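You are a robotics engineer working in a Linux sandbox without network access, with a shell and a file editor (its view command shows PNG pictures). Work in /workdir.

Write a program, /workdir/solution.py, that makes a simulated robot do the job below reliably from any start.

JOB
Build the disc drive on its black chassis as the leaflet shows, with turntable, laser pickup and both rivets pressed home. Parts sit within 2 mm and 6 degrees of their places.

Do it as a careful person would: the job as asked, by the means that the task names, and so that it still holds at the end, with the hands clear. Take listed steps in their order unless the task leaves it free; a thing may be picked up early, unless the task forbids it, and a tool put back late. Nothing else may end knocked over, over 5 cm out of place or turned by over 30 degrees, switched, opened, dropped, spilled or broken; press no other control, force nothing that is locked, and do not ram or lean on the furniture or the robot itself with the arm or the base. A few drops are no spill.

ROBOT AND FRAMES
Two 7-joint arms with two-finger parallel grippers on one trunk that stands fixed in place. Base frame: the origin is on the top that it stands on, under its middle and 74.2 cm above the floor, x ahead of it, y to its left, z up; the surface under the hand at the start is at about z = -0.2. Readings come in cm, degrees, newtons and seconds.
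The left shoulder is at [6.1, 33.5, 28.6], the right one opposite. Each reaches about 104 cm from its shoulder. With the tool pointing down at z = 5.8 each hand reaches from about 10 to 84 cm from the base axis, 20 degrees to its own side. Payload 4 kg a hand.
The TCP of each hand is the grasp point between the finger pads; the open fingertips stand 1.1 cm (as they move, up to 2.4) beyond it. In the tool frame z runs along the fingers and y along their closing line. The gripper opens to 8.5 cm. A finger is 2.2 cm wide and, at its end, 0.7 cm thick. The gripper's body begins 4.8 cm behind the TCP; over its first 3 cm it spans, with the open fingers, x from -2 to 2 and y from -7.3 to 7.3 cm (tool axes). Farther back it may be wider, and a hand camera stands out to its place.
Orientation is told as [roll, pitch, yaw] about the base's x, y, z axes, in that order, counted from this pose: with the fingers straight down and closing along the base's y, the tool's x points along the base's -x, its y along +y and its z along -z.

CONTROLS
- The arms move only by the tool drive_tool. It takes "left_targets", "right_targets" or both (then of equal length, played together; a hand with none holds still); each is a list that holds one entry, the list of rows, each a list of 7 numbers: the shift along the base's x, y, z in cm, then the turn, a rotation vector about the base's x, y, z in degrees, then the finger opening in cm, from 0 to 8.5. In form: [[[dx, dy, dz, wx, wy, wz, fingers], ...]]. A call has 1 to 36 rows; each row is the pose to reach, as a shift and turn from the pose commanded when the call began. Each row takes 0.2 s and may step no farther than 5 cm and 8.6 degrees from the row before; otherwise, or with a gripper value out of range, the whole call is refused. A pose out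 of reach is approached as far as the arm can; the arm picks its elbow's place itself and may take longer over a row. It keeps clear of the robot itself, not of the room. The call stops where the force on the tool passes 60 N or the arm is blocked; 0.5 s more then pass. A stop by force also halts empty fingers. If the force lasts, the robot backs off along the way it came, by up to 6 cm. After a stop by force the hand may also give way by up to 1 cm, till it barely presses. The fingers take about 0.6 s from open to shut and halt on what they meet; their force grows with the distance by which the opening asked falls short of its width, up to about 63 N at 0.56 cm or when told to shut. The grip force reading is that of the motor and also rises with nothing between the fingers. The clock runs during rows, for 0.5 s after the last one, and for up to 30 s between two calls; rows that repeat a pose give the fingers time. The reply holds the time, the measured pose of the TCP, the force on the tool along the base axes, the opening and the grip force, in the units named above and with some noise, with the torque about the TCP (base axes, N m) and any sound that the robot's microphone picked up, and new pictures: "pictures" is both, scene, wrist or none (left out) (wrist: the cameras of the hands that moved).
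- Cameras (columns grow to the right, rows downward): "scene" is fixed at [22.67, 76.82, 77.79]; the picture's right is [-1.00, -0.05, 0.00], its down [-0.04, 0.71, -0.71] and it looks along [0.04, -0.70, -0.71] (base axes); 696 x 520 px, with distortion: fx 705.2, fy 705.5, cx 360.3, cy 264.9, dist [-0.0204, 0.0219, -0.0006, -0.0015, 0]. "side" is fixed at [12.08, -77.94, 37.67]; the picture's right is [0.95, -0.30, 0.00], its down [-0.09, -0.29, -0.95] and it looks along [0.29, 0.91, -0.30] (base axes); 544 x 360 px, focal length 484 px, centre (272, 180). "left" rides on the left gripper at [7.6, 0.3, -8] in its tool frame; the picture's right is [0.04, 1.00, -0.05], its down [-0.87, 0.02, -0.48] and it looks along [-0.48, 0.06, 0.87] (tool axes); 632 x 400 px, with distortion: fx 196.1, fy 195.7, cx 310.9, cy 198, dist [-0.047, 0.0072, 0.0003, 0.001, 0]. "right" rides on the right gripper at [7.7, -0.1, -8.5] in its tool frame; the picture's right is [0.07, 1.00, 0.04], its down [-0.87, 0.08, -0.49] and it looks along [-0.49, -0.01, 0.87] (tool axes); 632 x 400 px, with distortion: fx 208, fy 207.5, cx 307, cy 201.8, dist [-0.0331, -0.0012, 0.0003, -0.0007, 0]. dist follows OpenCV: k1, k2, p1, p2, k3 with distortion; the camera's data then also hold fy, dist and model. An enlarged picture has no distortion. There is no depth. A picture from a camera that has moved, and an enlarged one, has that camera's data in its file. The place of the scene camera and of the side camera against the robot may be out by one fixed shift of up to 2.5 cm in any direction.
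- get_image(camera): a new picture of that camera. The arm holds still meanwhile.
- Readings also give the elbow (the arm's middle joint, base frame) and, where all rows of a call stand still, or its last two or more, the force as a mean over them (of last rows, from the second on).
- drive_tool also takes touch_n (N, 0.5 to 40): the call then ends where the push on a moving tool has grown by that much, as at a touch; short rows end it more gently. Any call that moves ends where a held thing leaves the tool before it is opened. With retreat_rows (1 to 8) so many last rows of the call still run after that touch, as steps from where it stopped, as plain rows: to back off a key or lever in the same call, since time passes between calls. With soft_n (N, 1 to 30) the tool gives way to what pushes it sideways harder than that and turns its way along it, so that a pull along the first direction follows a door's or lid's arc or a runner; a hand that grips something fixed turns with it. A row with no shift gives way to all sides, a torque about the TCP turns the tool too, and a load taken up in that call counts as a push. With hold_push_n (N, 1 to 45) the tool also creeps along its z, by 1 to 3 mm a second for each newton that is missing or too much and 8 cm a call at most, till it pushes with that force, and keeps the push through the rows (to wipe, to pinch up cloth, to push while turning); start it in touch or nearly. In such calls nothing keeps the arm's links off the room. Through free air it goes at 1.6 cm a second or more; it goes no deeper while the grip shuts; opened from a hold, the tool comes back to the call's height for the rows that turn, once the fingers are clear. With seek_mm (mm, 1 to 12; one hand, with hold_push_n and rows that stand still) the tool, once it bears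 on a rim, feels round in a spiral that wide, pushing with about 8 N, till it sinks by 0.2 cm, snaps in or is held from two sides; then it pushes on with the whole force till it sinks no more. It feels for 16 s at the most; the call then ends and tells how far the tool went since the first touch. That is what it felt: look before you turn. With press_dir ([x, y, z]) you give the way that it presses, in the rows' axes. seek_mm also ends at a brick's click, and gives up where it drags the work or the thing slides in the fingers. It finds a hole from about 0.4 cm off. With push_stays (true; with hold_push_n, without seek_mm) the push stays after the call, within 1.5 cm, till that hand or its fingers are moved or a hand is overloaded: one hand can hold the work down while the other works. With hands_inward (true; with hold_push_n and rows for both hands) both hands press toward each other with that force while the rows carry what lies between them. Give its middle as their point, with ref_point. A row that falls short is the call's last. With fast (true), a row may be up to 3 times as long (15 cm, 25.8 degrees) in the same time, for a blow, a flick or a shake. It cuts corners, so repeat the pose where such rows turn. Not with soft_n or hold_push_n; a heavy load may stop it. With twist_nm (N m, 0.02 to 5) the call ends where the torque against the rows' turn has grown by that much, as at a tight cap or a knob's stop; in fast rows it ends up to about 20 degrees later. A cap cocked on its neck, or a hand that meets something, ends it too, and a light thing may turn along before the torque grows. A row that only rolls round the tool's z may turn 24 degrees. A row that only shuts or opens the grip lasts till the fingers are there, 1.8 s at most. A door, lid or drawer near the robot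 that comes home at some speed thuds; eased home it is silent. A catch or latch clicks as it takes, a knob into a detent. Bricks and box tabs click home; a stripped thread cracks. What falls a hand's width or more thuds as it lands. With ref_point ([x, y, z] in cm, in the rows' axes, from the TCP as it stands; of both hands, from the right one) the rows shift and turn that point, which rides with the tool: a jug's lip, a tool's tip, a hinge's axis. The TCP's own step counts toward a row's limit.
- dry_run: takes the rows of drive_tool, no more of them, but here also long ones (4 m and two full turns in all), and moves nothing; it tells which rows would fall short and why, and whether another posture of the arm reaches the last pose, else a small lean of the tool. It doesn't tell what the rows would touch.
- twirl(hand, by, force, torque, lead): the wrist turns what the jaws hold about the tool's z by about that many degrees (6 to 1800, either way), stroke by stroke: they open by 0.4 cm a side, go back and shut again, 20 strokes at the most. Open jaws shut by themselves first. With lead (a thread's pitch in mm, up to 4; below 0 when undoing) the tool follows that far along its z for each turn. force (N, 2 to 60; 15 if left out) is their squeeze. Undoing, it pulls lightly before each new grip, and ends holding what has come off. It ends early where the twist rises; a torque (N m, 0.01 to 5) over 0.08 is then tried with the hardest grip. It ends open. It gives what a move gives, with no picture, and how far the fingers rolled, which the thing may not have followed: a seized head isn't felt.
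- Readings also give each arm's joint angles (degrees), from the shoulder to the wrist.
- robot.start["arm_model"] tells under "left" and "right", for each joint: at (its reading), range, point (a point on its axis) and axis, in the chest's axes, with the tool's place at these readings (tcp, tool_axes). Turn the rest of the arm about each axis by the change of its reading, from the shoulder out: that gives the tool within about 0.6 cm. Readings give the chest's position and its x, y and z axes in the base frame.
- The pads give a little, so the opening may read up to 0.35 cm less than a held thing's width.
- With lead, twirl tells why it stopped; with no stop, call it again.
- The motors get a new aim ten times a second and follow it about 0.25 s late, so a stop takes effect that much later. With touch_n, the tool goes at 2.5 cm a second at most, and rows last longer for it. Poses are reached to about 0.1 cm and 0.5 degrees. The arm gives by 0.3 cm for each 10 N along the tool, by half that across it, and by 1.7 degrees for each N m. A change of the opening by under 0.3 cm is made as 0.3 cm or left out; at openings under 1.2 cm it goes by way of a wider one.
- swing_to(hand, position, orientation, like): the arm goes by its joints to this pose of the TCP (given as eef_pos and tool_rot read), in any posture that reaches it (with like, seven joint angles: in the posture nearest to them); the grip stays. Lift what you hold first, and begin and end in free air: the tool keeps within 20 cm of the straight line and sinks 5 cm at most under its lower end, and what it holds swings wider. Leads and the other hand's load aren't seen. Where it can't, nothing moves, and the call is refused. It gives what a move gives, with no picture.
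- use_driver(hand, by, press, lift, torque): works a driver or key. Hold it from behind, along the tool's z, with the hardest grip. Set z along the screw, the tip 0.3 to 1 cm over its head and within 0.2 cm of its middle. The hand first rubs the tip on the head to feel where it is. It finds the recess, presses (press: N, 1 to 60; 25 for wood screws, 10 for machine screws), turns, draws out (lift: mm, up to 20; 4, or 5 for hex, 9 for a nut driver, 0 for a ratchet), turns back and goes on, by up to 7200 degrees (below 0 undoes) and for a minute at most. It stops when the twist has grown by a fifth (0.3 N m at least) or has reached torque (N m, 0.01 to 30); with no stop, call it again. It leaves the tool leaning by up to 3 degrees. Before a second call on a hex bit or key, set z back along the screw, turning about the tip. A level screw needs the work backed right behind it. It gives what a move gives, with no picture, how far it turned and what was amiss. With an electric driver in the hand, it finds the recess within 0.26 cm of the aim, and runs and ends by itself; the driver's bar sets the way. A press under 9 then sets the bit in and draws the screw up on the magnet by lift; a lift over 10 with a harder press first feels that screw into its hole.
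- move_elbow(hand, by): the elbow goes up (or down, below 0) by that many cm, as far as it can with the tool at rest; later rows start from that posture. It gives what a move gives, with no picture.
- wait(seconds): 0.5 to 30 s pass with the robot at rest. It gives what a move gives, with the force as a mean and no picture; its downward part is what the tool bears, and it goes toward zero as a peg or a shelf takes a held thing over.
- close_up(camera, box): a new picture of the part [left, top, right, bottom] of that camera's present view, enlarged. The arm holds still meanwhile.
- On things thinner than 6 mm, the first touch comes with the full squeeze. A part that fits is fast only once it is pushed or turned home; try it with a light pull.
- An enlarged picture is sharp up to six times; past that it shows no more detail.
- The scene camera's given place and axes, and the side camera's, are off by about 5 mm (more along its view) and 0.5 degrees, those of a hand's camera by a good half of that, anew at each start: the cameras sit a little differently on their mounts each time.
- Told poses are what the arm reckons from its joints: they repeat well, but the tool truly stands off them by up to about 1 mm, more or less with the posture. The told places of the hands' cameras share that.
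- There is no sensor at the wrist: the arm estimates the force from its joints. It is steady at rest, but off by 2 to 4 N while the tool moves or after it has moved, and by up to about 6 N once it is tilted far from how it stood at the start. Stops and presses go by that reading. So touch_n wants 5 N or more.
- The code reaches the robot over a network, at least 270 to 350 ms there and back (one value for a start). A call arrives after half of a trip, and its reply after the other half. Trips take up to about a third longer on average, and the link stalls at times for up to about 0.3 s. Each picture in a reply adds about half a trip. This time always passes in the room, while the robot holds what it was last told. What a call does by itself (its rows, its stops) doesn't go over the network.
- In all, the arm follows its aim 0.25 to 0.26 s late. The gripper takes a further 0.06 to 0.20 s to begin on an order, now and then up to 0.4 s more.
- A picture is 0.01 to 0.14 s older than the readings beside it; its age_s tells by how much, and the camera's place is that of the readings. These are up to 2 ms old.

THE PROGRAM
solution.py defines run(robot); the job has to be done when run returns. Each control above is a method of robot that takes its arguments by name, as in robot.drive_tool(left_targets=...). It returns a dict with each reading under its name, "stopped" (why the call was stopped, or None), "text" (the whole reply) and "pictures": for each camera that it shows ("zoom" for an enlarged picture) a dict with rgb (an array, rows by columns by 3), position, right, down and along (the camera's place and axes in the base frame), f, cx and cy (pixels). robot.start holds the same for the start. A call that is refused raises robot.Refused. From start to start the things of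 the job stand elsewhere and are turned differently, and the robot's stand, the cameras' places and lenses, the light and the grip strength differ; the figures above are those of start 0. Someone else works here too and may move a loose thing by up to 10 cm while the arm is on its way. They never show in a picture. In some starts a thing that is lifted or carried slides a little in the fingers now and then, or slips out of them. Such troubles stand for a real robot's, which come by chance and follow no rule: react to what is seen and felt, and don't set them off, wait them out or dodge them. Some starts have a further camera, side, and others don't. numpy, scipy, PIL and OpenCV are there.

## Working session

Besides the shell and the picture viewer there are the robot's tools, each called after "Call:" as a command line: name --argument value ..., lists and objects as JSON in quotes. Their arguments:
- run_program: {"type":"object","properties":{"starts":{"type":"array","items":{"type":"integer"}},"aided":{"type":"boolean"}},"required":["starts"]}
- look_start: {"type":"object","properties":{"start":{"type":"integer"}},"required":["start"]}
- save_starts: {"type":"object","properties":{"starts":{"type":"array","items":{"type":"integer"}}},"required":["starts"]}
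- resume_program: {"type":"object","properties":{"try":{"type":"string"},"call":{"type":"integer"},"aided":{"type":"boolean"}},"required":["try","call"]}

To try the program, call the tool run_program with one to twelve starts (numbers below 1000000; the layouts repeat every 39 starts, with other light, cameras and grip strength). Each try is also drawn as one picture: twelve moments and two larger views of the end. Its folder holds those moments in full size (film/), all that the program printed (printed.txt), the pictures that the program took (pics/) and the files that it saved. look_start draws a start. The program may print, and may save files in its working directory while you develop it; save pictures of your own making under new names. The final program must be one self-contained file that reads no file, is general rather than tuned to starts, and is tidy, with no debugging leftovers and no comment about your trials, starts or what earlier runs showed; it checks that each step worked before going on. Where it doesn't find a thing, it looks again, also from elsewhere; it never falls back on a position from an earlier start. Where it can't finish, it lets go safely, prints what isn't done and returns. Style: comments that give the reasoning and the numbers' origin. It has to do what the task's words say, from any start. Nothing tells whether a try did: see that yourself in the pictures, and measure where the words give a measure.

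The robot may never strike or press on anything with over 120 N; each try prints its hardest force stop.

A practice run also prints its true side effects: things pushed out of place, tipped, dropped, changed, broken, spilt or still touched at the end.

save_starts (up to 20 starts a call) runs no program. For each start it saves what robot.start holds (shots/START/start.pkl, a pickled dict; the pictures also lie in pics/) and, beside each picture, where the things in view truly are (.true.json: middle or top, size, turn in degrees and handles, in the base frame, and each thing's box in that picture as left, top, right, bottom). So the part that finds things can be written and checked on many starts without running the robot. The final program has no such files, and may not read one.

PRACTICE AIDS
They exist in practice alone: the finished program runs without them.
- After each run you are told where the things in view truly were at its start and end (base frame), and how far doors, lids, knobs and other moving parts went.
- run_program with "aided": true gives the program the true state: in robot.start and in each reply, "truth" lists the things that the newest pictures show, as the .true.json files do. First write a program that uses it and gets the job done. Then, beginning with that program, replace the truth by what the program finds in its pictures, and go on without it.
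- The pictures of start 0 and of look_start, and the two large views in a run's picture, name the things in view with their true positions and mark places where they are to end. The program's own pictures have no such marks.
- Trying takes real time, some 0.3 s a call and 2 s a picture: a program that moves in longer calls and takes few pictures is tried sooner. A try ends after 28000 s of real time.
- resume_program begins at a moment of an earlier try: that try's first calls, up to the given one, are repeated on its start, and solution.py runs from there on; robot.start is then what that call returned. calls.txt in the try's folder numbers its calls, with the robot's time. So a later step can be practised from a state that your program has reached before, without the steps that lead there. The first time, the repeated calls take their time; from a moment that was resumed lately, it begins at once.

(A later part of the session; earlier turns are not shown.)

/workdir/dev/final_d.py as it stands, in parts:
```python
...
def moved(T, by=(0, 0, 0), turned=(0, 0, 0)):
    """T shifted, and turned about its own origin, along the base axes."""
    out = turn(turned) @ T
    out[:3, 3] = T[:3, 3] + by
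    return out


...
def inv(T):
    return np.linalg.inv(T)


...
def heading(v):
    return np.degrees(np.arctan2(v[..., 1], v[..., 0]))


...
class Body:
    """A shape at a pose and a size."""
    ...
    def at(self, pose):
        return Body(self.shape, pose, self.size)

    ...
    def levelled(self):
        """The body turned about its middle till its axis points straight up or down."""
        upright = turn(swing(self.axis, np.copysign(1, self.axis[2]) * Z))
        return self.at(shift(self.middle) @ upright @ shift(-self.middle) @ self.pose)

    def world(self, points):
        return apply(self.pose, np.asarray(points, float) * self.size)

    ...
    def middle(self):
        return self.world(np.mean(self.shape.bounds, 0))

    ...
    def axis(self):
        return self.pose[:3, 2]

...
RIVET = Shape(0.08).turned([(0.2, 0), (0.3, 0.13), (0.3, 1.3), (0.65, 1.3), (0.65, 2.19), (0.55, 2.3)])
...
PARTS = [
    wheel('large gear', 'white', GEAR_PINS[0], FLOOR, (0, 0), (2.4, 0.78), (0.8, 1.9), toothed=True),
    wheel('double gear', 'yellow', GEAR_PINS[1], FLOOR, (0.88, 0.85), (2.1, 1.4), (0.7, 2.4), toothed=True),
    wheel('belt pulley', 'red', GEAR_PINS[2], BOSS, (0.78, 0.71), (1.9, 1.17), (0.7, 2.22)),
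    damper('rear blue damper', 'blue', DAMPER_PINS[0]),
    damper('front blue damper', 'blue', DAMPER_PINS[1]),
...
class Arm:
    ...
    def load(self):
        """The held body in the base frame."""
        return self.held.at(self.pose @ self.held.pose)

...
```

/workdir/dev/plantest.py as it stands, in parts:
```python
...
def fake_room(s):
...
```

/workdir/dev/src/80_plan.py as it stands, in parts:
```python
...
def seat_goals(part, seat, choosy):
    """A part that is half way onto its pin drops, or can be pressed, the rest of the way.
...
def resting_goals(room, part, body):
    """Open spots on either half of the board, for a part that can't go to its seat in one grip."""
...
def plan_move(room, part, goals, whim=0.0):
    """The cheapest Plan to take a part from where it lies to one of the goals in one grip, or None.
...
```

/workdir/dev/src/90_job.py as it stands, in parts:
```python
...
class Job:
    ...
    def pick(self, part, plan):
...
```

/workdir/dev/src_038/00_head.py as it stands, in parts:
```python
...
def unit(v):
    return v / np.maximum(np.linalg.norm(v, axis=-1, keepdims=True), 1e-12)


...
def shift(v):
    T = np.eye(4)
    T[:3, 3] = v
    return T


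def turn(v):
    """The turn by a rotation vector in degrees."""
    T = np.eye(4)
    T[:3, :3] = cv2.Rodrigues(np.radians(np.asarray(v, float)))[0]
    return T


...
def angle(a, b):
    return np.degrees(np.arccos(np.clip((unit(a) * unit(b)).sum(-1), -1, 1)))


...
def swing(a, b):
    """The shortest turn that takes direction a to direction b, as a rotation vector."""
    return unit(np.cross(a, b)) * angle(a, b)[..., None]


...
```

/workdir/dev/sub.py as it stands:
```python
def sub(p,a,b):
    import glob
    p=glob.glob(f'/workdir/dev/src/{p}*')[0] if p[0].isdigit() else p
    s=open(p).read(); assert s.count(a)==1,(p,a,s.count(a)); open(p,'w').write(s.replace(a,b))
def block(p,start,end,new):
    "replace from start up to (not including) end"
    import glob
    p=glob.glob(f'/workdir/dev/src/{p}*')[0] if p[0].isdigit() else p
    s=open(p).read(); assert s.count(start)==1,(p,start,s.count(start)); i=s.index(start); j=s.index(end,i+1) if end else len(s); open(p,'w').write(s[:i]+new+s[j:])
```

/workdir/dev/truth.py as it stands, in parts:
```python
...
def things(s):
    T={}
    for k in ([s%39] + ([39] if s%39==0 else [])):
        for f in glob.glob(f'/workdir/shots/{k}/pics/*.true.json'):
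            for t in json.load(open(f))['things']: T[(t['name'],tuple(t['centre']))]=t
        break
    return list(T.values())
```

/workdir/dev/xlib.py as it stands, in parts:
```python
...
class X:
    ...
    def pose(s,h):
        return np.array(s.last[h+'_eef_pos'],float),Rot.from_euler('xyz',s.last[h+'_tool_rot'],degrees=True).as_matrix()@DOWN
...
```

```bash
cd /workdir && cat dev/src/20_parts.py | sed -n 1,159p
```

```text
# ------------------------------------------------------------------------------------------------
# The kit. Its lengths are read off enlarged pictures and scaled to a chassis 22.4 long; all pieces
# share one size factor, which is measured anew. In the chassis's frame x runs to the right as the
# leaflet draws it, y away from the reader, and z up from the board.
# ------------------------------------------------------------------------------------------------

FLOOR, BOSS, TOWER = 1.2, 2.05, 5.4     # heights of the chassis's floor, pulley boss and towers
GEAR_PINS = (-6.2, -3.4, 2.7), (-7.4, -0.33, 3.3), (-6.2, 2.3, 3.85)
DAMPER_PINS = [(x, y, 3.45) for x in (-1.8, 7.4) for y in (2.0, -2.0)]
RIVET_HOLES = (0, 5.2), (0, -5.2)
BOARD_THICK, PLATE = 0.9, 0.4           # thickness of the board and of the bridge


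def chassis_shape():
    shape = Shape(0.1).box((-11.2, 11.2), (-7.3, 7.3), (0, 0.8))
    shape.box((-10.5, 10.5), (-6.5, 6.5), (0, FLOOR), edges=False)
    for wall, z in (0, 0.8), (0, 1.82), (0.24, 1.82), (0.24, FLOOR):
        shape.rectangle((wall - 10.5, 10.5 - wall), (wall - 6.5, 6.5 - wall), z)
    for side in (-1, 1):
        shape.box((side * 10.26, side * 10.5), (-6.5, 6.5), (0, 1.82), edges=False)
        shape.box((-10.5, 10.5), (side * 6.26, side * 6.5), (0, 1.82), edges=False)
        shape.box((-1.8, 1.8), (side * 4.4, side * 6), (FLOOR, TOWER)).ring(0.32, TOWER, (0, side * 5.2))
        shape.turned([(0.2, TOWER), (0.2, 5.8), (0.12, 6)], (side * 1.2, side * 5.2))
    for x, y, top in (*GEAR_PINS, *DAMPER_PINS):
        shape.turned([(0.25, FLOOR), (0.25, top - 0.25), (0.165, top)], (x, y))
    shape.turned([(0.6, FLOOR), (0.6, BOSS)], GEAR_PINS[2][:2])
    return shape.turned([(1.2, FLOOR), (1.2, 2.48), (1.1, 2.58)], (-4, 4.8))


def frame_shape():
    shape = Shape(0.1).box((-5.54, 5.54), (-2.68, 2.68), (0, 0.27)).box((0.4, 2.8), (-1.48, 1.48), (0.5, 0.98))
    shape.turned([(1.18, 0.27), (1.18, 1.07), (0.19, 1.07), (0.19, 1.65), (0.12, 1.8)], (-2.8, 0))
    for side in (-1, 1):
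        shape.box((-3.56, 3.56), (side * 2.68, side * 2.81), (0, 1.23))
        shape.ring(0.295, 0.27, (4.6, side * 2)).ring(0.295, 0.27, (-4.6, side * 2))
        shape.turned([(0.2, 0.98), (0.2, 1.45), (0.13, 1.6)], (2, side * 0.8))
    for x in (-0.85, 3.93):
        shape.box((x - 0.15, x + 0.15), (-1.37, 1.37), (0.27, 0.93))
    return shape


def bridge_shape():
    shape = Shape(0.1, twofold=True).box((-2.2, 2.2), (-6.2, 6.2), (0, PLATE)).ring(1.38, PLATE)
    for side in (-1, 1):
        shape.box((side * 2.02, side * 2.2), (-3.98, 3.98), (PLATE, 1.06))
        shape.ring(0.335, PLATE, (0, side * 5.2)).ring(0.22, PLATE, (side * 1.2, side * 5.2))
    return shape


def damper_shape():
    half = [(0.745, 0), (0.8, 0.055), (0.8, 0.445), (0.73, 0.515), (0.6, 0.515)]
    return bored(Shape(0.09, twofold=True).turned(half + [(r, 1.41 - z) for r, z in half[::-1]]))


def pickup_shape():
    shape = Shape(0.08).box((-1.2, 1.2), (-1.5, 1.5), (0, 1.2)).box((0.2, 1.12), (-1.33, 1.33), (1.2, 1.28))
    shape.ring(0.3, 0, (0.4, 0.8)).ring(0.3, 0, (0.4, -0.8))
    return shape.turned([(0.53, 1.2), (0.53, 1.35), (0.3, 1.35), (0.21, 1.42)], (-0.5, 0))


def wheel_shape(lower, disc, hub, toothed=False):
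    """Up to three cylinders on one another, each as (radius, top). Teeth count to half their depth."""
    profile = [(lower[0], 0), lower] if lower[1] else []
    profile += [(disc[0], lower[1]), disc, (hub[0], disc[1]), (hub[0], hub[1] - 0.06), (hub[0] - 0.06, hub[1])]
    return Shape(0.09, toothed).turned(profile)


def bored(shape):
    return shape.ring(0.28, 0).ring(0.28, shape.cones[-1, 5])


CHASSIS = chassis_shape()
BOARD = Shape(0.5).box((-29, 29), (-15.8, 13.8), (-BOARD_THICK, 0))
BLOCK = Shape(0.5).box((-11.55, -2.5), (-14.25, -11.4), (0, 1.7))      # the wooden one that is fixed to the board
# The leaflet, from the middle of its lower edge, with the dark plan view that is printed on it.
LEAFLET = Shape(0.2).box((-21, 21), (0, 30.2), (-0.05, 0)).rectangle((7.7, 18), (1, 7.8), 0)
LEAFLET_LEAN = 60
LEAFLET_BULK = Shape(5).box((-22, 22), (-0.5, 31.5), (-20, 0.5))     # with its prop and a margin
LEAFLET_STRIP = Shape(5).box((-40, 40), (-0.5, 35), (-20, 0.5))      # wherever behind the board it stands
# What lies round the work place isn't looked at, so the hands keep high over it, and short of the wall.
OUTSKIRTS = (Shape(9).box((-120, -46), (-40, 40), (0, 18)).box((46, 120), (-40, 40), (0, 18))
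             .box((-46, 46), (24, 40), (0, 18)).box((-46, 46), (33, 40), (0, 120)))
BRIDGE, DAMPER = bridge_shape(), damper_shape()
RIVET = Shape(0.08).turned([(0.2, 0), (0.3, 0.13), (0.3, 1.3), (0.65, 1.3), (0.65, 2.19), (0.55, 2.3)])
RIVET_HOLE = Shape(0.04).turned([(0.335, 1.29), (0.335, 1.3)])      # its mouth, in the frame of a seated rivet
TURNTABLE = Shape(0.08).turned([(1.4, 0), (1.4, 0.91), (0.72, 0.91), (0.58, 1.32)])

# Hue, how far it may stray, and the range of saturation. They are wide, since glare pales a colour.
COLOURS = {'red': (355, 35, 0.2, 1), 'orange': (26, 22, 0.45, 1), 'yellow': (52, 20, 0.2, 1),
           'green': (135, 28, 0.18, 1), 'blue': (220, 22, 0.38, 1), 'white': (0, 180, 0, 0.25),
           'grey': (0, 180, 0, 0.5)}


class Hold:
    """A place for the fingers. Its frame has the closing line as y; the pads touch along its z."""

    def __init__(self, width, low, high, at=(0, 0), turned=(0, 0, 0), cost=0.0):
        self.width, self.length, self.cost = width, high - low, cost
        self.frame = shift((*at, (low + high) / 2)) @ turn(turned)


class Part:
    """seat is where its underside ends up; entry is how far above that it first meets its pin or hole.
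    face is the height at which it can be pressed down and the gap to leave between the fingertips
    for that. mark is a colour and where it shows, for a part that is otherwise grey."""

    def __init__(self, name, shape, colour, seat, entry, holds, face=None, push_fit=False, mark=None):
        self.name, self.shape, self.colour, self.seat, self.entry = name, shape, colour, seat, entry
        self.holds, self.face, self.push_fit, self.mark = holds, face, push_fit, mark
        self.soft = shape is DAMPER

    def like(self, other):
        return self.shape is other.shape and self.colour == other.colour


def damper(name, colour, pin):
    return Part(name, DAMPER, colour, (*pin[:2], FLOOR), pin[2] - FLOOR,
                [Hold(1.6, 0, 1.4), Hold(1.4, 0.1, 1.3, turned=90 * X, cost=1)], face=(1.4, 0.9))     # astride the pin


def rivet(name, hole):
    return Part(name, RIVET, 'white', (*hole, TOWER + PLATE - 1.3), 1.3,
                [Hold(1.3, 1.3, 2.2), Hold(2.3, 0.9, 1.4, turned=90 * X, cost=1), Hold(0.6, 0.15, 1.2, cost=8)],
                face=(2.3, 0), push_fit=True)


def wheel(name, colour, pin, foot, lower, disc, hub, toothed=False):
    return Part(name, bored(wheel_shape(lower, disc, hub, toothed)), colour, (*pin[:2], foot), pin[2] - foot,
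                [Hold(2 * hub[0], disc[1], hub[1]), Hold(2 * disc[0] - 0.15 * toothed, lower[1], disc[1], cost=3)],
                face=(hub[1], 0))


# The leaflet's steps 2 to 9. The frame lies on the 1.4 high dampers, and carries the next two parts.
DECK = FLOOR + 1.4
PARTS = [
    wheel('large gear', 'white', GEAR_PINS[0], FLOOR, (0, 0), (2.4, 0.78), (0.8, 1.9), toothed=True),
    wheel('double gear', 'yellow', GEAR_PINS[1], FLOOR, (0.88, 0.85), (2.1, 1.4), (0.7, 2.4), toothed=True),
    wheel('belt pulley', 'red', GEAR_PINS[2], BOSS, (0.78, 0.71), (1.9, 1.17), (0.7, 2.22)),
    damper('rear blue damper', 'blue', DAMPER_PINS[0]),
    damper('front blue damper', 'blue', DAMPER_PINS[1]),
    damper('rear orange damper', 'orange', DAMPER_PINS[2]),
    damper('front orange damper', 'orange', DAMPER_PINS[3]),
    Part('motor frame', frame_shape(), 'grey', (2.8, 0, DECK), DAMPER_PINS[0][2] - DECK,
         [Hold(5.7, 0, 1.2, (x, 0), cost=abs(x) / 2) for x in (0.7, 2.5, -2.5)], face=(1.23, 4.8)),    # on its rails
    Part('turntable', TURNTABLE, 'grey', (0, 0, DECK + 1.05), 0.75,
         [Hold(2.8, 0, 0.9), Hold(1.3, 0.15, 1.15, turned=90 * X, cost=3)],
         face=(1.3, 0), push_fit=True, mark=('yellow', (0, 0, 1.3))),
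    Part('laser pickup', pickup_shape(), 'grey', (4.4, 0, DECK + 1.0), 0.6,
         [Hold(3.0, 0, 1.2), Hold(2.4, 0, 1.2, turned=90 * Z)],
         face=(1.2, 1.5), push_fit=True, mark=('green', (0.7, 0, 1.28))),     # astride the lens
    Part('clamp bridge', BRIDGE, 'grey', (0, 0, TOWER), 0.6,
         [Hold(4.4, 0, 1.1, (0, y), 90 * Z, cost=abs(y) / 2) for y in (0, 2.5, -2.5)], face=(PLATE, 5)),
    # These three share the last step. The clamper only lies in its hole, so it waits till the pressing is done.
    rivet('rear rivet', RIVET_HOLES[0]),
    rivet('front rivet', RIVET_HOLES[1]),
    Part('disc clamper', wheel_shape((1.25, 0.63), (1.66, 0.96), (0.77, 2.0)), 'green', (0, 0, TOWER + PLATE - 0.63), 0.63,
         [Hold(1.6, 0.97, 2.0), Hold(3.4, 0.55, 1.05, cost=3)], face=(2.0, 0))]
```

```bash
cd /workdir && grep -n "levelled" dev/src/*.py && sed -n '/^class Body/,$p' dev/src/10_shape.py
```

```text
dev/src/10_shape.py:143:    def levelled(self):
dev/src/30_vision.py:273:                   for guess in (body, seen, body.levelled()))
dev/src/70_survey.py:168:        flat = angle(body.axis, body.levelled().axis) < (13 / body.radius if propped else 15) and abs(body.lowest - level) < 0.6
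dev/src/70_survey.py:170:            body = body.levelled()
class Body:
    """A shape at a pose and a size."""

    def __init__(self, shape, pose, size=1.0):
        self.shape, self.pose, self.size = shape, pose, size

    def at(self, pose):
        return Body(self.shape, pose, self.size)

    def scaled(self, factor, eye):
        """A larger or smaller body that looks just the same from eye."""
        return Body(self.shape, moved(self.pose, (factor - 1) * (self.pose[:3, 3] - eye)), self.size * factor)

    def levelled(self):
        """The body turned about its middle till its axis points straight up or down."""
        upright = turn(swing(self.axis, np.copysign(1, self.axis[2]) * Z))
        return self.at(shift(self.middle) @ upright @ shift(-self.middle) @ self.pose)

    def world(self, points):
        return apply(self.pose, np.asarray(points, float) * self.size)

    def local(self, points):
        return (points - self.pose[:3, 3]) @ self.pose[:3, :3] / self.size

    def middle(self):
        return self.world(np.mean(self.shape.bounds, 0))

    @property
    def radius(self):
        return self.size * self.shape.radius

    @property
    def axis(self):
        return self.pose[:3, 2]

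    @property
    def lowest(self):
        return self.world(self.shape.points)[:, 2].min()

    def hides(self, points, eye, grow=-0.02):
        return self.shape.hides(self.local(points), self.local(eye), grow)

    def distance(self, points, far=np.inf):
        """Signed distances; points more than far outside the bounds get a quick lower limit."""
        p = self.local(points)
        low, high = self.shape.bounds
        out = functools.reduce(np.maximum, np.maximum(low - p, p - high).T) * self.size
        near = out < far
        if near.any():
            out[near] = self.shape.distance(p[near]) * self.size
        return out
```

```bash
cd /workdir && cat dev/src/30_vision.py
```

```text
# ------------------------------------------------------------------------------------------------
# Pictures, and fitting models to them
# ------------------------------------------------------------------------------------------------

FINE = 30       # pixels to the cm beyond which faint edges drown in the grain
COARSE = 7.5    # pixels to the cm at which a gear's teeth, 0.27 apart, merge into a round edge


class Picture:
    """A picture without distortion, with the camera's pose and the things that may block its view."""

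    def __init__(self, rgb, camera, f, centre, blockers=(), valid=1):
        self.rgb, self.camera, self.f, self.centre = rgb, camera, f, np.array(centre, float)
        self.blockers = list(blockers)
        self.valid = np.pad(np.ones(np.subtract(rgb.shape[:2], 4), np.uint8), 2) * valid

    @property
    def eye(self):
        return self.camera[:3, 3]

    def project(self, points):
        p = (points - self.eye) @ self.camera[:3, :3]
        return self.f * p[..., :2] / np.maximum(p[..., 2:], 0.1) + self.centre

    def rays(self, pixels):
        p = (np.asarray(pixels, float) - self.centre) / self.f
        return p @ self.camera[:3, :2].T + self.camera[:3, 2]

    def on_plane(self, pixels, point, normal=Z):
        rays = self.rays(pixels)
        return self.eye + rays * np.asarray((point - self.eye) @ normal / (rays @ normal))[..., None]

    def pixels_per_cm(self, point):
        return self.f / max((point - self.eye) @ self.camera[:3, 2], 1.0)

    def contains(self, pixels):
        column, row = np.clip(np.rint(pixels).astype(int), 0, np.array(self.valid.shape[::-1]) - 1).T
        return self.valid[row, column] > 0

    def colour(self, pixels):
        """The median colour of these pixels."""
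        column, row = np.clip(np.rint(pixels).astype(int), 0, np.array(self.valid.shape[::-1]) - 1).T
        return np.median(self.rgb[row, column], 0)

    def facing(self, point, radius, per_cm, normal=None):
        """The surroundings of a point at per_cm pixels to the cm, as if the camera had been turned to
        look squarely at a plane with this normal, or else straight at the point."""
        normal = unit(self.eye - point) if normal is None else normal
        camera = moved(self.camera, turned=swing(self.camera[:3, 2], -normal))
        p, half = apply(inv(camera), point), int(radius * per_cm)
        f, centre = per_cm * p[2], half - per_cm * p[:2]
        warp = lens_matrix(f, centre) @ (inv(camera) @ self.camera)[:3, :3] @ inv(lens_matrix(self.f, self.centre))
        # Warping at a multiple of the size and averaging down keeps fine patterns from turning into noise.
        k = int(np.ceil(self.pixels_per_cm(point) / per_cm - 0.2)) or 1
        size = np.array([2 * half + 1] * 2)
        rgb = cv2.warpPerspective(self.rgb, lens_matrix(k, [(k - 1) / 2] * 2) @ warp, k * size,
                                  flags=cv2.INTER_CUBIC, borderMode=cv2.BORDER_REPLICATE)
        valid = cv2.warpPerspective(self.valid, warp, size, flags=cv2.INTER_NEAREST)
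        return Picture(cv2.resize(rgb, size, interpolation=cv2.INTER_AREA), camera, f, centre, self.blockers, valid)

    def tensor(self):
        """For each pixel the squared colour gradient, and its direction as a doubled angle.

        The doubled angle makes dark-to-light and light-to-dark edges alike: with glare a grey part
        can be either against its ground. The unit is the weakest gradient that counts as an edge.
        """
        image = cv2.GaussianBlur(16 * np.sqrt(self.rgb.astype(np.float32) + 10), (0, 0), 0.8)
        gx = cv2.Scharr(image, cv2.CV_32F, 1, 0, scale=1 / 32)
        gy = cv2.Scharr(image, cv2.CV_32F, 0, 1, scale=1 / 32)
        xx, yy, xy = (np.einsum('ijk,ijk->ij', a, b) * self.valid for a, b in ((gx, gx), (gy, gy), (gx, gy)))
        grain = np.percentile((xx + yy)[self.valid > 0][::7], 30) if self.valid.any() else 0
        return np.dstack([xx + yy, xx - yy, 2 * xy]) / np.float32(2.0 + 5 * min(grain, 4.0))

    def overlap(self, a, b):
        """Whether the balls round two bodies overlap in the picture."""
        sights = a.middle - self.eye, b.middle - self.eye
        return norm(unit(sights[0]) - unit(sights[1])) < a.radius / norm(sights[0]) + b.radius / norm(sights[1])

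    def inset(self, body, pixels):
        """How many pixels deep these pixels lie inside the body's silhouette, drawn 160 steps wide."""
        pieces = [self.project(body.world(corners)) for corners in body.shape.pieces]
        low = np.concatenate(pieces).min(0)
        k = 160 / (np.concatenate(pieces) - low).max()
        mask = np.zeros((166, 166), np.uint8)
        for corners in pieces:
            cv2.fillConvexPoly(mask, cv2.convexHull(np.rint((corners - low) * k + 3).astype(np.int32)), 1)
        column, row = np.clip(np.rint((pixels - low) * k + 3), 0, 165).astype(int).T
        return (cv2.distanceTransform(mask, cv2.DIST_L2, 3)[row, column] - 2.5) / k

    def outline(self, body):
        """The body's edges as this picture should show them: points, their pixels and normals, and
        which of them lie on the silhouette. Edges too close together to be told apart count once."""
        eye = body.local(self.eye)
        points, tangents = body.shape.edges(eye)
        per_cm = self.pixels_per_cm(body.middle)
        if body.shape.toothed and per_cm > 1.3 * COARSE:    # only the hub has smooth edges
            hub = norm(points[:, :2]) < body.shape.cones[-1, 2] + 0.01
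            points, tangents = points[hub], tangents[hub]
        world = body.world(points)
        pixels = self.project(world)
        inset = self.inset(body, pixels)
        keep = np.flatnonzero(self.contains(pixels) & ((inset <= 0) | (inset > 2)))
        keep = keep[~body.shape.hides(points[keep], eye)]
        for other in self.blockers:
            if self.overlap(body, other):
                keep = keep[~other.hides(world[keep], self.eye, grow=-0.08)]
        keep = keep[np.argsort(inset[keep])]
        cells = pixels[keep] // max(body.shape.spacing * per_cm, 1.5)
        keep = keep[np.unique(cells @ (1, 9999), return_index=True)[1]]
        along = unit(self.project(world[keep] + 0.01 * tangents[keep] @ body.pose[:3, :3].T) - pixels[keep])
        return world[keep], pixels[keep], np.c_[-along[:, 1], along[:, 0]], inset[keep] <= 0

    def edges_across(self, pixels, normals, reach):
        """Edges met along each normal: their offsets in pixels and their strengths from 0 to 1."""
        steps = np.arange(-reach - 1, reach + 2, dtype=np.float32)
        where = (pixels[:, None] + steps[:, None] * normals[:, None]).astype(np.float32)
        t = cv2.remap(self.tensor, where, None, cv2.INTER_CUBIC)
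        cos2, sin2 = doubled(normals).T
        aligned = t[..., 1] * cos2[:, None] + t[..., 2] * sin2[:, None]
        slope = np.sqrt(np.maximum(t[..., 0] + aligned, 0))
        a, b, c = slope[:, :-2], slope[:, 1:-1], slope[:, 2:]
        strength = np.clip(aligned / (abs(t[..., 0]) + 1), 0, 1)[:, 1:-1] ** 2 * ((b > a) & (b >= c))
        return steps[1:-1] + np.clip((c - a) / (2 * np.maximum(2 * b - a - c, 1e-6)), -0.5, 0.5), strength


def lens_matrix(f, centre):
    return np.array([[f, 0, centre[0]], [0, f, centre[1]], [0, 0, 1.0]])


def doubled(normals):
    return np.c_[normals[:, 0] ** 2 - normals[:, 1] ** 2, 2 * normals[:, 0] * normals[:, 1]]


def stakes(outer):
    """What an edge point loses if it isn't seen; it wins 1 if it is. Inner edges often don't show."""
    return np.where(outer, 1.2, 0.3)


def slide(picture, body, reach, normal=Z):
    """Slides a body by up to reach in a plane, to where its edges score best: (score, body)."""
    _, pixels, normals, outer = picture.outline(body)
    if len(pixels) < 12:
        return -np.inf, body
    r = int(reach * picture.pixels_per_cm(body.middle)) + 1
    pixels = np.rint(pixels).astype(int)
    low, high = pixels.min(0), pixels.max(0) + 1
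    template = np.zeros((*(high - low)[::-1], 2), np.float32)
    template[pixels[:, 1] - low[1], pixels[:, 0] - low[0]] = doubled(normals) * (1 + stakes(outer))[:, None]
    t = cv2.copyMakeBorder(picture.tensor, r, r, r, r, cv2.BORDER_CONSTANT)[low[1]:high[1] + 2 * r, low[0]:high[0] + 2 * r]
    _, best, _, where = cv2.minMaxLoc(cv2.matchTemplate(t[..., 1:] / (t[..., :1] + 4), template, cv2.TM_CCORR))
    middle = body.middle
    to = picture.on_plane(picture.project(middle) + where - r, middle, normal)
    # A rough pose misses many edges by a pixel or two, so it stakes only half.
    return best - stakes(outer).sum() / 2, body.at(moved(body.pose, to - middle))


class Fit:
    """A body laid over pictures. match is the share of its edges that they show, rim the share of its
    silhouette; score also grows with how much of the pictures it explains."""

    def __init__(self, body, shown=np.zeros(0), outer=np.zeros(0, bool)):
        self.body = body
        self.match = shown.sum() / max(len(shown), 1)
        self.rim = shown[outer].sum() / max(outer.sum(), 1)
        self.score = (shown - (1 - shown) * stakes(outer)).sum()


def fit(pictures, body, freedom, reach=0.25, expected=None, axes=np.eye(3)):
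    """Refines a body's pose till its edges lie on those of the pictures.

    freedom gives the standard deviations of the shift and turn from the expected pose, along axes.
    Each edge point looks for its edge within a distance that shrinks from reach to about a pixel.
    """
    expected = body.pose if expected is None else expected
    root = np.kron(np.eye(2), axes) / np.asarray(freedom, float)
    prior = root @ root.T
    if body.shape.toothed:
        pictures = pictures + [picture.facing(body.middle, body.radius + 2, COARSE) for picture in pictures]
    for reaches in ((reach, 0.7 * reach, 0.5 * reach), (0.35 * reach, 0.25 * reach, 0.18 * reach), (0.12 * reach, 0, 0)):
        views, outers = [], []
        for picture in pictures:
            world, pixels, normals, outer = picture.outline(body)
            if len(world) < 12:
                continue
            outers.append(outer)
            per_cm = picture.pixels_per_cm(body.middle)
            # How far each edge point moves along its normal, in pixels, per cm and per degree.
            depth = (world - picture.eye) @ picture.camera[:3, 2]
            lean = ((pixels - picture.centre) * normals).sum(1)
            slope = np.c_[picture.f * normals, -lean] @ picture.camera[:3, :3].T / depth[:, None]
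            jacobian = np.c_[slope, np.radians(np.cross(world - body.pose[:3, 3], slope))]
            views.append((per_cm, jacobian, *picture.edges_across(pixels, normals, int(2 * reaches[0] * per_cm) + 3)))
        if not views:
            return Fit(body)
        step, drift = np.zeros(6), change(expected, body.pose)
        for r in reaches:
            information, pull, shown = np.zeros((6, 6)), np.zeros(6), []
            for per_cm, jacobian, offsets, strength in views:
                width = max(r * per_cm, 0.015 * per_cm, 1.0)
                weights = strength * np.exp(-0.5 * ((offsets - (jacobian @ step)[:, None]) / width) ** 2)
                best = (np.arange(len(weights)), weights.argmax(1))
                shown.append(weights[best])
                # Neighbouring points share their errors, so a picture counts as 40 readings at most.
                w = weights[best] * min(1.0, 40 / len(weights)) / (0.5 * width) ** 2
                information += (jacobian.T * w) @ jacobian
                pull += (jacobian.T * w) @ offsets[best]
            step = np.linalg.solve(information + prior, pull - prior @ drift)
        body = body.at(moved(body.pose, step[:3], step[3:]))
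    return Fit(body, np.concatenate(shown), np.concatenate(outers))


def passes_for(rgb, colour):
    hue, saturation, _ = colorsys.rgb_to_hsv(*rgb)
    middle, stray, palest, deepest = COLOURS[colour]
    return abs(wrap(360 * hue - middle)) <= stray and palest <= saturation <= deepest


def spots(picture, radius):
    """Patches of about this radius (in pixels) that differ from what lies round them.

    The contrast is the second weakest of twelve directions, so edges and cables don't count, while
    a rivet's head does in spite of its shank.
    """
    image = cv2.GaussianBlur(np.sqrt(picture.rgb.astype(np.float32) + 10), (0, 0), radius / 3)
    steps = np.array([image - cv2.warpAffine(image, np.c_[np.eye(2), way], image.shape[1::-1],
                                             borderMode=cv2.BORDER_REPLICATE) for way in 1.7 * radius * circle(12)])
    contrast = np.sort((steps * unit(steps.mean(0))).sum(3), 0)[1]
    peaks = (contrast > 1.0) & (contrast == cv2.dilate(contrast, np.ones((2 * int(radius) + 1,) * 2, np.uint8)))
    return list(np.argwhere(peaks)[:, ::-1])


def attitudes(shape, any_way):
    """Turns that cover the ways a shape may lie, closely enough for fit() to take over.
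    Unless any_way is set, a flat part is taken to lie face up, or tilted over an edge at most."""
    if shape.round:
        rings = [(0, 1), (25, 6), (55, 10), (90, 18), (120, 12), (155, 6), (180, 1)]
        rings = rings[:4 if shape.twofold else 7 if any_way or shape is RIVET else 2]
        return [turn(360 * i / n * Z) @ turn(tilt * Y) for tilt, n in rings for i in range(n)]
    small = shape.radius < 3
    faces = [0 * X, 180 * X] + [90 * X, -90 * X, 90 * Y, -90 * Y] * small
    return [turn(yaw * Z) @ turn(face) for face in faces[:None if any_way else 1]
            for yaw in range(0, 180 if shape.twofold else 360, 15 if small else 5)]


def best_of(fits):
    return max(fits, key=lambda found: found.score)


def refit(picture, expected, freedom, rises, axes=np.eye(3)):
    """The best Fit of a body near its expected pose, looked for at each of these heights above it."""
    rough = [fit([picture], expected.at(moved(expected.pose, rise * Z)), freedom, reach, expected.pose, axes).body
             for rise in rises for reach in (0.2, 0.45)]
    return best_of(fit([picture], body, freedom, 0.12, expected.pose, axes) for body in rough)


def home_in(pictures, body, freedom):
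    return fit(pictures, fit(pictures, body, freedom, 0.4).body, freedom, 0.2)


def triangulate(first, second, body, freedom):
    """The Fit to two pictures of a body whose distance the first left in doubt. Told poses are out by
    up to 0.1 cm, so the second camera is shifted till the two lines of sight meet."""
    sight = unit(body.middle - first.eye)
    seen = best_of(home_in([second], body.at(moved(body.pose, farther * sight)), freedom) for farther in (0, -0.9, 0.9)).body
    other = unit(seen.middle - second.eye)
    across = unit(np.cross(sight, other))
    farther, _, gap = np.linalg.lstsq(np.c_[sight, other, across], seen.middle - body.middle, rcond=0.02)[0]
    second.camera = moved(second.camera, -np.clip(gap, -0.25, 0.25) * across)
    return best_of(fit([first, second], guess.at(moved(guess.pose, body.middle + farther * sight - guess.middle)), freedom, 0.2)
                   for guess in (body, seen, body.levelled()))


def recognise(picture, shape, size, foot, reach, any_way=False):
    """The best Fit of a shape that lies within reach of foot, a point on the ground."""
    span = size * shape.radius
    view = picture.facing(foot, reach + span + 1, np.clip(19 / span, 6, 14), Z)
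    tries = []
    for attitude in attitudes(shape, any_way):
        body = Body(shape, attitude, size)
        middle = picture.on_plane(picture.project(foot), foot + (body.middle[2] - body.lowest) * Z)
        tries.append(slide(view, body.at(moved(attitude, middle - body.middle)), reach))
    tries.sort(key=lambda entry: -entry[0])
    freedom = (1, 1, 0.35, 15, 15, 15) if span < 4 else (1, 1, 0.3, 3, 3, 5)
    best = best_of(fit([picture], body, freedom, 0.3) for _, body in tries[:6 if any_way else 3])
    return fit([picture], best.body, freedom, 0.15)


def locate(picture, guess, reach, per_cm, normal=Z):
    """Fits a body whose turn is about known, but whose place may be off by reach in any direction."""
    view = picture.facing(guess.middle, guess.radius + reach, per_cm, normal)
    sight = unit(picture.eye - guess.middle)
    tries = sorted((slide(view, guess.at(moved(guess.pose, nearer * sight)), reach, normal)
                    for nearer in np.linspace(-reach, reach, 9)), key=lambda entry: -entry[0])
    best = best_of(fit([picture], body, (1, 1, 1, 0.3, 0.3, 1), 2.2 / per_cm) for _, body in tries[:2])
    return fit([picture], best.body, (1, 1, 1, 1, 1, 1), 1.1 / per_cm)
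```

```bash
cd /workdir && cat dev/mc.py | head -60; cat dev/truth.py; cat dev/sub.py; python3 - <<'E'
import json,glob,re
seen=[]
for s in range(39):
    d={}
    for f in glob.glob(f'shots/{s}/pics/*.true.json')+glob.glob(f'shots/{s}/*.true.json'):
        j=json.load(open(f))
        th=j['things'] if isinstance(j,dict) and 'things' in j else j
        for t in th:
            if isinstance(t,dict) and 'rivet' in t.get('name',''):
                d[t['name']+str(t.get('middle'))]={k:v for k,v in t.items() if 'tilt' in k or 'turn' in k}
    seen.append((s,list(d.values())))
for x in seen[:39]: print(x)
E
```

```text
# Monte Carlo: a part falls anywhere in a stable pose; can the planner get it to its seat?   mc.py SEED N [regex]
import sys; A=sys.argv[1:]; sys.argv=['x','']
exec(open('dev/plantest.py').read())
from scipy.spatial import ConvexHull
import re
def com(sh):
    lo,hi=sh.bounds; p=lo+np.random.default_rng(0).random((40000,3))*(hi-lo); c=p[sh.distance(p)<0].mean(0)
    return c*(0,0,1) if sh.round else c
def settle(b):
    "rolls down the support function"
    V=np.concatenate(b.shape.pieces)-com(b.shape); d=-b.pose[2,:3].copy(); h=lambda d:(V@d.T).max(0); d0=d.copy()
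    for st in (.06,.02,.004):
        for _ in range(300):
            u=unit(np.cross(d,(.3,.5,.81))); v=np.cross(d,u); C=unit(d+st*circle(48)@np.array([u,v])); i=h(C).argmin()
            if h(C)[i]>=h(d)-1e-5: break
            d=C[i]
    return b.at(shift(b.middle)@turn(swing(b.pose[:3,:3]@d,-Z))@shift(-b.middle)@b.pose)
rng=np.random.default_rng(int(A[0]))
for n in range(int(A[1])):
    s=int(rng.integers(39))
    try: room,ch=fake_room(s)
    except IndexError: continue
    C=[i for i,p in enumerate(PARTS) if re.search(A[2] if len(A)>2 else '',p.name)]; k=C[rng.integers(len(C))]; part=PARTS[k]
    seat=lambda p:Body(p.shape,ch.pose@shift(np.multiply(p.seat,ch.size)),ch.size)
    for p in PARTS[:k]: room.things[p]=seat(p)
    T=np.eye(4); T[:3,:3]=Rotation.random(random_state=rng).as_matrix(); b=settle(Body(part.shape,T,ch.size))
    for _ in range(500):
        xy=rng.uniform((-24,-13),(24,9)); inside=(abs(xy)<(10,6)).all()
        b=b.at(moved(b.pose,ch.world((*xy,FLOOR*inside))-(*b.middle[:2],b.lowest)))
        if room.space(b.world(b.shape.points)+.15*Z,part).min()>0.05: break
    room.things[part]=b; st='%d %s at %s '%(s,part.name,xy.round()); t0=time.time()
    for j in range(5):
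        b=room.things[part]; st+='t%d '%round(angle(b.axis,Z)); p=plan_move(room,part,seat_goals(part,seat(part)))
        if p: st+='OK c%.0f'%p.cost; break
        p=plan_move(room,part,resting_goals(room,part,b))
        if p:
            b=b.at(p.place.pose@inv(p.pick.pose)@b.pose); st+='S%s(%d c%d) '%(p.arm.side[0],round(angle(b.axis,Z)),p.cost); room.arm=p.arm
            b=settle(b); room.things[part]=b.at(moved(b.pose,(ch.pose[2,3]-b.lowest)*Z)); continue
        q=plan_nudge(room,part)
        if not q: st+='NONE'; break
        st+='N '; room.things[part]=b.at(moved(b.pose,change(*q[2:])[:3]))
    else: st+='LOOP'
    print(st,'%.0fs'%(time.time()-t0),flush=True)
import json,glob,numpy as np
def things(s):
    T={}
    for k in ([s%39] + ([39] if s%39==0 else [])):
        for f in glob.glob(f'/workdir/shots/{k}/pics/*.true.json'):
            for t in json.load(open(f))['things']: T[(t['name'],tuple(t['centre']))]=t
        break
    return list(T.values())
def sub(p,a,b):
    import glob
    p=glob.glob(f'/workdir/dev/src/{p}*')[0] if p[0].isdigit() else p
    s=open(p).read(); assert s.count(a)==1,(p,a,s.count(a)); open(p,'w').write(s.replace(a,b))
def block(p,start,end,new):
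    "replace from start up to (not including) end"
    import glob
    p=glob.glob(f'/workdir/dev/src/{p}*')[0] if p[0].isdigit() else p
    s=open(p).read(); assert s.count(start)==1,(p,start,s.count(start)); i=s.index(start); j=s.index(end,i+1) if end else len(s); open(p,'w').write(s[:i]+new+s[j:])
(0, [{'tilt': 90}])
(1, [{'tilt': 90}])
(2, [{'tilt': 90}])
(3, [{'tilt': 90}])
(4, [{'tilt': 90}])
(5, [{'tilt': 180}])
(6, [{'tilt': 90}])
(7, [{'tilt': 90}])
(8, [{'tilt': 90}])
(9, [{'tilt': 90}])
(10, [{'tilt': 112}])
(11, [{'tilt': 90}])
(12, [{'tilt': 90}])
(13, [{'tilt': 90}])
(14, [{'tilt': 90}])
(15, [{'tilt': 90}])
(16, [{'tilt': 90}])
(17, [{'tilt': 90}])
(18, [{'tilt': 90}])
(19, [{'tilt': 90}])
(20, [{'tilt': 90}])
(21, [{'tilt': 90}])
(22, [{'tilt': 90}])
(23, [{'tilt': 90}])
(24, [{'tilt': 90}])
(25, [{'tilt': 90}])
(26, [{'tilt': 90}])
(27, [{'tilt': 90}])
(28, [{'tilt': 90}])
(29, [{'tilt': 90}])
(30, [{'tilt': 90}])
(31, [{'tilt': 90}])
(32, [{'tilt': 90}])
(33, [{'tilt': 90}])
(34, [{'tilt': 90}])
(35, [{'tilt': 90}])
(36, [{'tilt': 90}])
(37, [{'tilt': 90}])
(38, [{'tilt': 90}])
```

```bash
cd /workdir && python3 - <<'E'
exec(open('dev/sub.py').read())
sub('10','''        """The body turned about its middle till its axis points straight up or down."""
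        upright = turn(swing(self.axis, np.copysign(1, self.axis[2]) * Z))
        return self.at(shift(self.middle) @ upright @ shift(-self.middle) @ self.pose)
''','''        """The body turned about its middle till its axis is plumb, or level if it is within 15 degrees of that."""
        aim = unit(self.axis * ((1, 1, 0) if abs(angle(self.axis, Z) - 90) < 15 else Z))
        return self.at(shift(self.middle) @ turn(swing(self.axis, aim)) @ shift(-self.middle) @ self.pose)
''')
E
sed -n 1,88p dev/src/00_head.py; cat dev/plantest.py | head -50
```

```text
"""Builds the disc drive on its chassis.

Every thing is known as a small solid model. Its pose is measured by fitting the model's edges to
enlarged pictures from the hand cameras, and the same models keep the hands clear of the room.
Lengths are in cm, angles in degrees, forces in N. Poses are 4 x 4 matrices in the base frame.
"""
import collections
import colorsys
import functools
import itertools

import cv2
import numpy as np
from scipy.optimize import least_squares
from scipy.spatial.transform import Rotation

X, Y, Z = np.eye(3)


# ------------------------------------------------------------------------------------------------
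# Poses
# ------------------------------------------------------------------------------------------------

def unit(v):
    return v / np.maximum(np.linalg.norm(v, axis=-1, keepdims=True), 1e-12)


def norm(v):
    return np.sqrt(np.einsum('...i,...i', v, v))


def shift(v):
    T = np.eye(4)
    T[:3, 3] = v
    return T


def turn(v):
    """The turn by a rotation vector in degrees."""
    T = np.eye(4)
    T[:3, :3] = cv2.Rodrigues(np.radians(np.asarray(v, float)))[0]
    return T


def turn_of(T):
    return Rotation.from_matrix(T[..., :3, :3]).as_rotvec(degrees=True)


def moved(T, by=(0, 0, 0), turned=(0, 0, 0)):
    """T shifted, and turned about its own origin, along the base axes."""
    out = turn(turned) @ T
    out[:3, 3] = T[:3, 3] + by
    return out


def change(A, B):
    """The shift and turn that take pose A to pose B, as six numbers."""
    return np.r_[B[:3, 3] - A[:3, 3], turn_of(B @ inv(A))]


def inv(T):
    return np.linalg.inv(T)


def apply(T, points):
    return np.asarray(points, float) @ T[:3, :3].T + T[:3, 3]


def angle(a, b):
    return np.degrees(np.arccos(np.clip((unit(a) * unit(b)).sum(-1), -1, 1)))


def wrap(degrees):
    return (degrees + 180) % 360 - 180


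def heading(v):
    return np.degrees(np.arctan2(v[..., 1], v[..., 0]))


def swing(a, b):
    """The shortest turn that takes direction a to direction b, as a rotation vector."""
    return unit(np.cross(a, b)) * angle(a, b)[..., None]


def circle(n):
    a = 2 * np.pi * np.arange(n) / n
    return np.c_[np.cos(a), np.sin(a)]
exec(open('dev/lib.py').read())
def kind(p): return {'damper':'rubber damper','rivet':'push rivet','turntable':'disc turntable'}.get(p.name.split()[-1],p.name)
class Rb: pass
def fake_room(s):
    rb=Rb(); rb.start=pickle.load(open(f'shots/{s}/start.pkl','rb')); room=Room(rb); ch=true_chassis(s); lay_out(room,ch)
    room.things['leaflet']=Body(LEAFLET_BULK,behind_board(room)@shift((5,0,0)))
    for a in room.arms: a.pose=a.command=a.park
    T=things(s)
    for part in PARTS:
        c=[t for t in T if t['name']==kind(part)]
        if not c: continue
        t=c[0]; T.remove(t); b=Body(part.shape,turn(t['yaw']*Z)@turn(t['tilt']*Y),ch.size); b=b.at(moved(b.pose,t['centre']-b.middle))
        lv=min((room.table,ch.pose[2,3]),key=lambda l:abs(l-b.lowest)); room.things[part]=b.at(moved(b.pose,(lv-b.lowest)*Z))
    return room,ch
if __name__=='__main__':
  import re
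  for s in map(int,sys.argv[2:]):
    try: room,ch=fake_room(s)
    except IndexError: continue
    o=[]; t0=time.time()
    for part in PARTS:
        seat=Body(part.shape,ch.pose@shift(np.multiply(part.seat,ch.size)),ch.size)
        if part in room.things and re.search(sys.argv[1],part.name):
            st=part.name.split()[-1][:4]+' '
            for k in range(4):
                b=room.things[part]; p=plan_move(room,part,seat_goals(part,seat))
                if p: room.arm=p.arm; st+='%s c%.0f l%.0f/%.0f s%.0f'%(p.arm.side[0],p.cost,*[angle(q.pose[:3,2],-Z) for q in(p.pick,p.place)],p.arm.slack(p.place.pose)); break
                p=plan_move(room,part,resting_goals(room,part,b))
                if p:
                    b=b.at(p.place.pose@inv(p.pick.pose)@b.pose); st+='S%s '%p.arm.side[0]; room.arm=p.arm
                    if part.shape is not RIVET and min(angle(b.axis,Z),angle(b.axis,-Z))<40: b=b.at(moved(b.pose,turned=swing(b.axis,np.sign(b.axis[2])*Z))); b=b.at(moved(b.pose,(ch.pose[2,3]-b.lowest)*Z))
                    room.things[part]=b; continue
                n=plan_nudge(room,part)
                if not n: st+='NONE at %s'%ch.local(b.middle); break
                st+='N '; room.things[part]=b.at(moved(b.pose,change(*n[2:])[:3]))
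            else: st+='FAILED'
            o.append(st)
        room.things[part]=seat
    print(s,ch.pose[:2,3],' | '.join(o),'%.0fs'%(time.time()-t0),flush=True)
```

```bash
cd /workdir && python3 - <<'E'
exec(open('dev/sub.py').read())
block('10','    def levelled(self):','    def world(self','''    def levelled(self, plumb=True):
        """The body turned about its middle till its axis is plumb, or else till it is level."""
        aim = np.copysign(1, self.axis[2]) * Z if plumb else self.axis * (1, 1, 0)
        return self.at(shift(self.middle) @ turn(swing(self.axis, aim)) @ shift(-self.middle) @ self.pose)

''')
sub('70','''        flat = angle(body.axis, body.levelled().axis) < (13 / body.radius if propped else 15) and abs(body.lowest - level) < 0.6
        if flat:
            body = body.levelled()
''','''        square = body.levelled(plumb=abs(body.axis[2]) > 0.7)       # on an end, or on its side
        flat = angle(body.axis, square.axis) < (13 / body.radius if propped else 15) and abs(body.lowest - level) < 0.6
        if flat:
            body = square
''')
E
cat > dev/margin.py <<'E'
# feasibility margins of the direct rivet grip: margin.py K(11|12) SIZE layouts...
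import sys; B=sys.argv[1:]; sys.argv=['x','0','0']
exec(open('dev/mc.py').read())
k=int(B[0]); SZ=float(B[1])
_tc=true_chassis
def true_chassis(s):
    c=_tc(s); return Body(c.shape,c.pose,SZ)
for s in map(int,B[2:]):
    try: room,ch=fake_room(s); part=PARTS[k]
    except IndexError: continue
    seat=lambda p:Body(p.shape,ch.pose@shift(np.multiply(p.seat,ch.size)),ch.size)
    for p in PARTS[:k]: room.things[p]=seat(p)
    for p in PARTS[k+1:]: room.things.pop(p,None)
    b=Body(RIVET,turn(90*Y),ch.size); room.things[part]=b.at(moved(b.pose,ch.world((-18,0,0))-(*b.middle[:2],b.lowest)))
    p=plan_move(room,part,resting_goals(room,part,room.things[part])); b0=room.things[part]; b0=b0.at(p.place.pose@inv(p.pick.pose)@b0.pose); room.arm=p.arm
    st='L%d s%.2f %s: '%(s,ch.size,part.name)
    for tilt,sink in ((90,0),):
        b=Body(RIVET,turn(heading(b0.axis)*Z)@turn(tilt*Y),ch.size); room.things[part]=b.at(moved(b.pose,np.r_[b0.middle[:2],ch.pose[2,3]-sink]-(*b.middle[:2],b.lowest)))
        p=plan_move(room,part,seat_goals(part,seat(part),True))
        if not p: st+='LOOSE '; p=plan_move(room,part,seat_goals(part,seat(part),False))
        st+='(%d,%.2f) '%(tilt,sink)+('%s c%.0f %.0f/%.0f/%.2f | '%(p.arm.side[0],p.cost,angle(p.pick.pose[:3,2],-Z),angle(p.place.pose[:3,2],-Z),p.place.lift) if p else 'NONE | ')
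    print(st,flush=True)
E
export OMP_NUM_THREADS=1; (timeout 560 python3 dev/margin.py 11 0.915 $(seq 0 38) > /tmp/m11.txt 2>&1 &) ; sleep 3; timeout 560 python3 dev/margin.py 12 0.915 $(seq 0 38) > /tmp/m12.txt 2>&1; sleep 5; cat /tmp/m11.txt /tmp/m12.txt
```

```text
L0 s0.92 rear rivet: (90,0.00) r c22 12/78/0.67 | 
L1 s0.92 rear rivet: (90,0.00) r c21 12/78/0.50 | 
L2 s0.92 rear rivet: (90,0.00) r c22 12/78/0.67 | 
L3 s0.92 rear rivet: (90,0.00) l c23 12/78/0.50 | 
L4 s0.92 rear rivet: (90,0.00) r c21 12/78/0.50 | 
L5 s0.92 rear rivet: (90,0.00) r c21 12/78/0.50 | 
L6 s0.92 rear rivet: (90,0.00) r c22 12/78/0.67 | 
L7 s0.92 rear rivet: (90,0.00) r c21 12/78/0.67 | 
L8 s0.92 rear rivet: (90,0.00) r c21 12/78/0.50 | 
L9 s0.92 rear rivet: (90,0.00) r c21 12/78/0.50 | 
L10 s0.92 rear rivet: (90,0.00) r c22 12/78/0.67 | 
L11 s0.92 rear rivet: (90,0.00) l c23 12/78/0.50 | 
L12 s0.92 rear rivet: (90,0.00) r c21 12/78/0.50 | 
L14 s0.92 rear rivet: (90,0.00) r c21 12/78/0.50 | 
L15 s0.92 rear rivet: (90,0.00) r c20 12/78/0.50 | 
L16 s0.92 rear rivet: (90,0.00) r c21 12/78/0.50 | 
L17 s0.92 rear rivet: (90,0.00) r c22 12/78/0.50 | 
L18 s0.92 rear rivet: (90,0.00) r c21 12/78/0.50 | 
L20 s0.92 rear rivet: (90,0.00) l c23 12/78/0.50 | 
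L21 s0.92 rear rivet: (90,0.00) r c21 12/78/0.50 | 
L22 s0.92 rear rivet: (90,0.00) r c21 12/78/0.50 | 
L23 s0.92 rear rivet: (90,0.00) l c30 18/72/0.67 | 
L24 s0.92 rear rivet: (90,0.00) r c21 12/78/0.50 | 
L25 s0.92 rear rivet: (90,0.00) l c23 12/78/0.50 | 
L26 s0.92 rear rivet: (90,0.00) r c22 12/78/0.67 | 
L27 s0.92 rear rivet: (90,0.00) r c21 12/78/0.50 | 
L28 s0.92 rear rivet: (90,0.00) r c21 12/78/0.50 | 
L29 s0.92 rear rivet: (90,0.00) r c22 12/78/0.67 | 
L30 s0.92 rear rivet: (90,0.00) r c22 12/78/0.67 | 
L31 s0.92 rear rivet: (90,0.00) r c22 12/78/0.67 | 
L32 s0.92 rear rivet: (90,0.00) r c24 12/78/0.67 | 
L33 s0.92 rear rivet: (90,0.00) r c22 12/78/0.67 | 
L34 s0.92 rear rivet: (90,0.00) r c24 12/78/0.67 | 
L35 s0.92 rear rivet: (90,0.00) r c21 12/78/0.50 | 
L36 s0.92 rear rivet: (90,0.00) r c22 12/78/0.67 | 
L37 s0.92 rear rivet: (90,0.00) r c22 12/78/0.50 | 
L38 s0.92 rear rivet: (90,0.00) r c21 12/78/0.50 | 
L0 s0.92 front rivet: (90,0.00) r c22 12/78/0.67 | 
L1 s0.92 front rivet: (90,0.00) r c24 12/78/0.67 | 
L2 s0.92 front rivet: (90,0.00) l c24 12/78/0.50 | 
L3 s0.92 front rivet: LOOSE (90,0.00) NONE | 
L4 s0.92 front rivet: (90,0.00) l c23 12/78/0.50 | 
L5 s0.92 front rivet: (90,0.00) l c23 12/78/0.50 | 
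L6 s0.92 front rivet: (90,0.00) l c24 12/78/0.67 | 
L7 s0.92 front rivet: (90,0.00) l c23 12/78/0.50 | 
L8 s0.92 front rivet: (90,0.00) r c26 18/72/0.67 | 
L9 s0.92 front rivet: (90,0.00) r c29 18/72/0.67 | 
L10 s0.92 front rivet: (90,0.00) l c24 12/78/0.67 | 
L11 s0.92 front rivet: (90,0.00) l c25 12/78/0.50 | 
L12 s0.92 front rivet: (90,0.00) l c27 18/72/0.67 | 
L14 s0.92 front rivet: (90,0.00) l c23 12/78/0.50 | 
L15 s0.92 front rivet: LOOSE (90,0.00) NONE | 
L16 s0.92 front rivet: (90,0.00) l c23 12/78/0.50 | 
L17 s0.92 front rivet: (90,0.00) l c24 12/78/0.67 | 
L18 s0.92 front rivet: (90,0.00) r c26 18/72/0.67 | 
L20 s0.92 front rivet: (90,0.00) l c27 18/72/0.67 | 
L21 s0.92 front rivet: (90,0.00) r c26 18/72/0.67 | 
L22 s0.92 front rivet: (90,0.00) r c24 12/78/0.67 | 
L23 s0.92 front rivet: (90,0.00) l c23 12/78/0.67 | 
L24 s0.92 front rivet: (90,0.00) l c23 12/78/0.50 | 
L25 s0.92 front rivet: (90,0.00) l c27 18/72/0.67 | 
L26 s0.92 front rivet: (90,0.00) l c24 12/78/0.50 | 
L27 s0.92 front rivet: (90,0.00) r c26 18/72/0.67 | 
L28 s0.92 front rivet: (90,0.00) l c23 12/78/0.50 | 
L29 s0.92 front rivet: (90,0.00) l c24 12/78/0.67 | 
L30 s0.92 front rivet: (90,0.00) r c22 12/78/0.67 | 
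L31 s0.92 front rivet: (90,0.00) l c27 18/72/0.67 | 
L32 s0.92 front rivet: (90,0.00) l c23 12/78/0.50 | 
L33 s0.92 front rivet: (90,0.00) l c24 12/78/0.67 | 
L34 s0.92 front rivet: (90,0.00) l c24 12/78/0.50 | 
L35 s0.92 front rivet: (90,0.00) r c26 18/72/0.67 | 
L36 s0.92 front rivet: (90,0.00) l c23 12/78/0.67 | 
L37 s0.92 front rivet: LOOSE (90,0.00) NONE | 
L38 s0.92 front rivet: (90,0.00) r c23 12/78/0.50 | 
```

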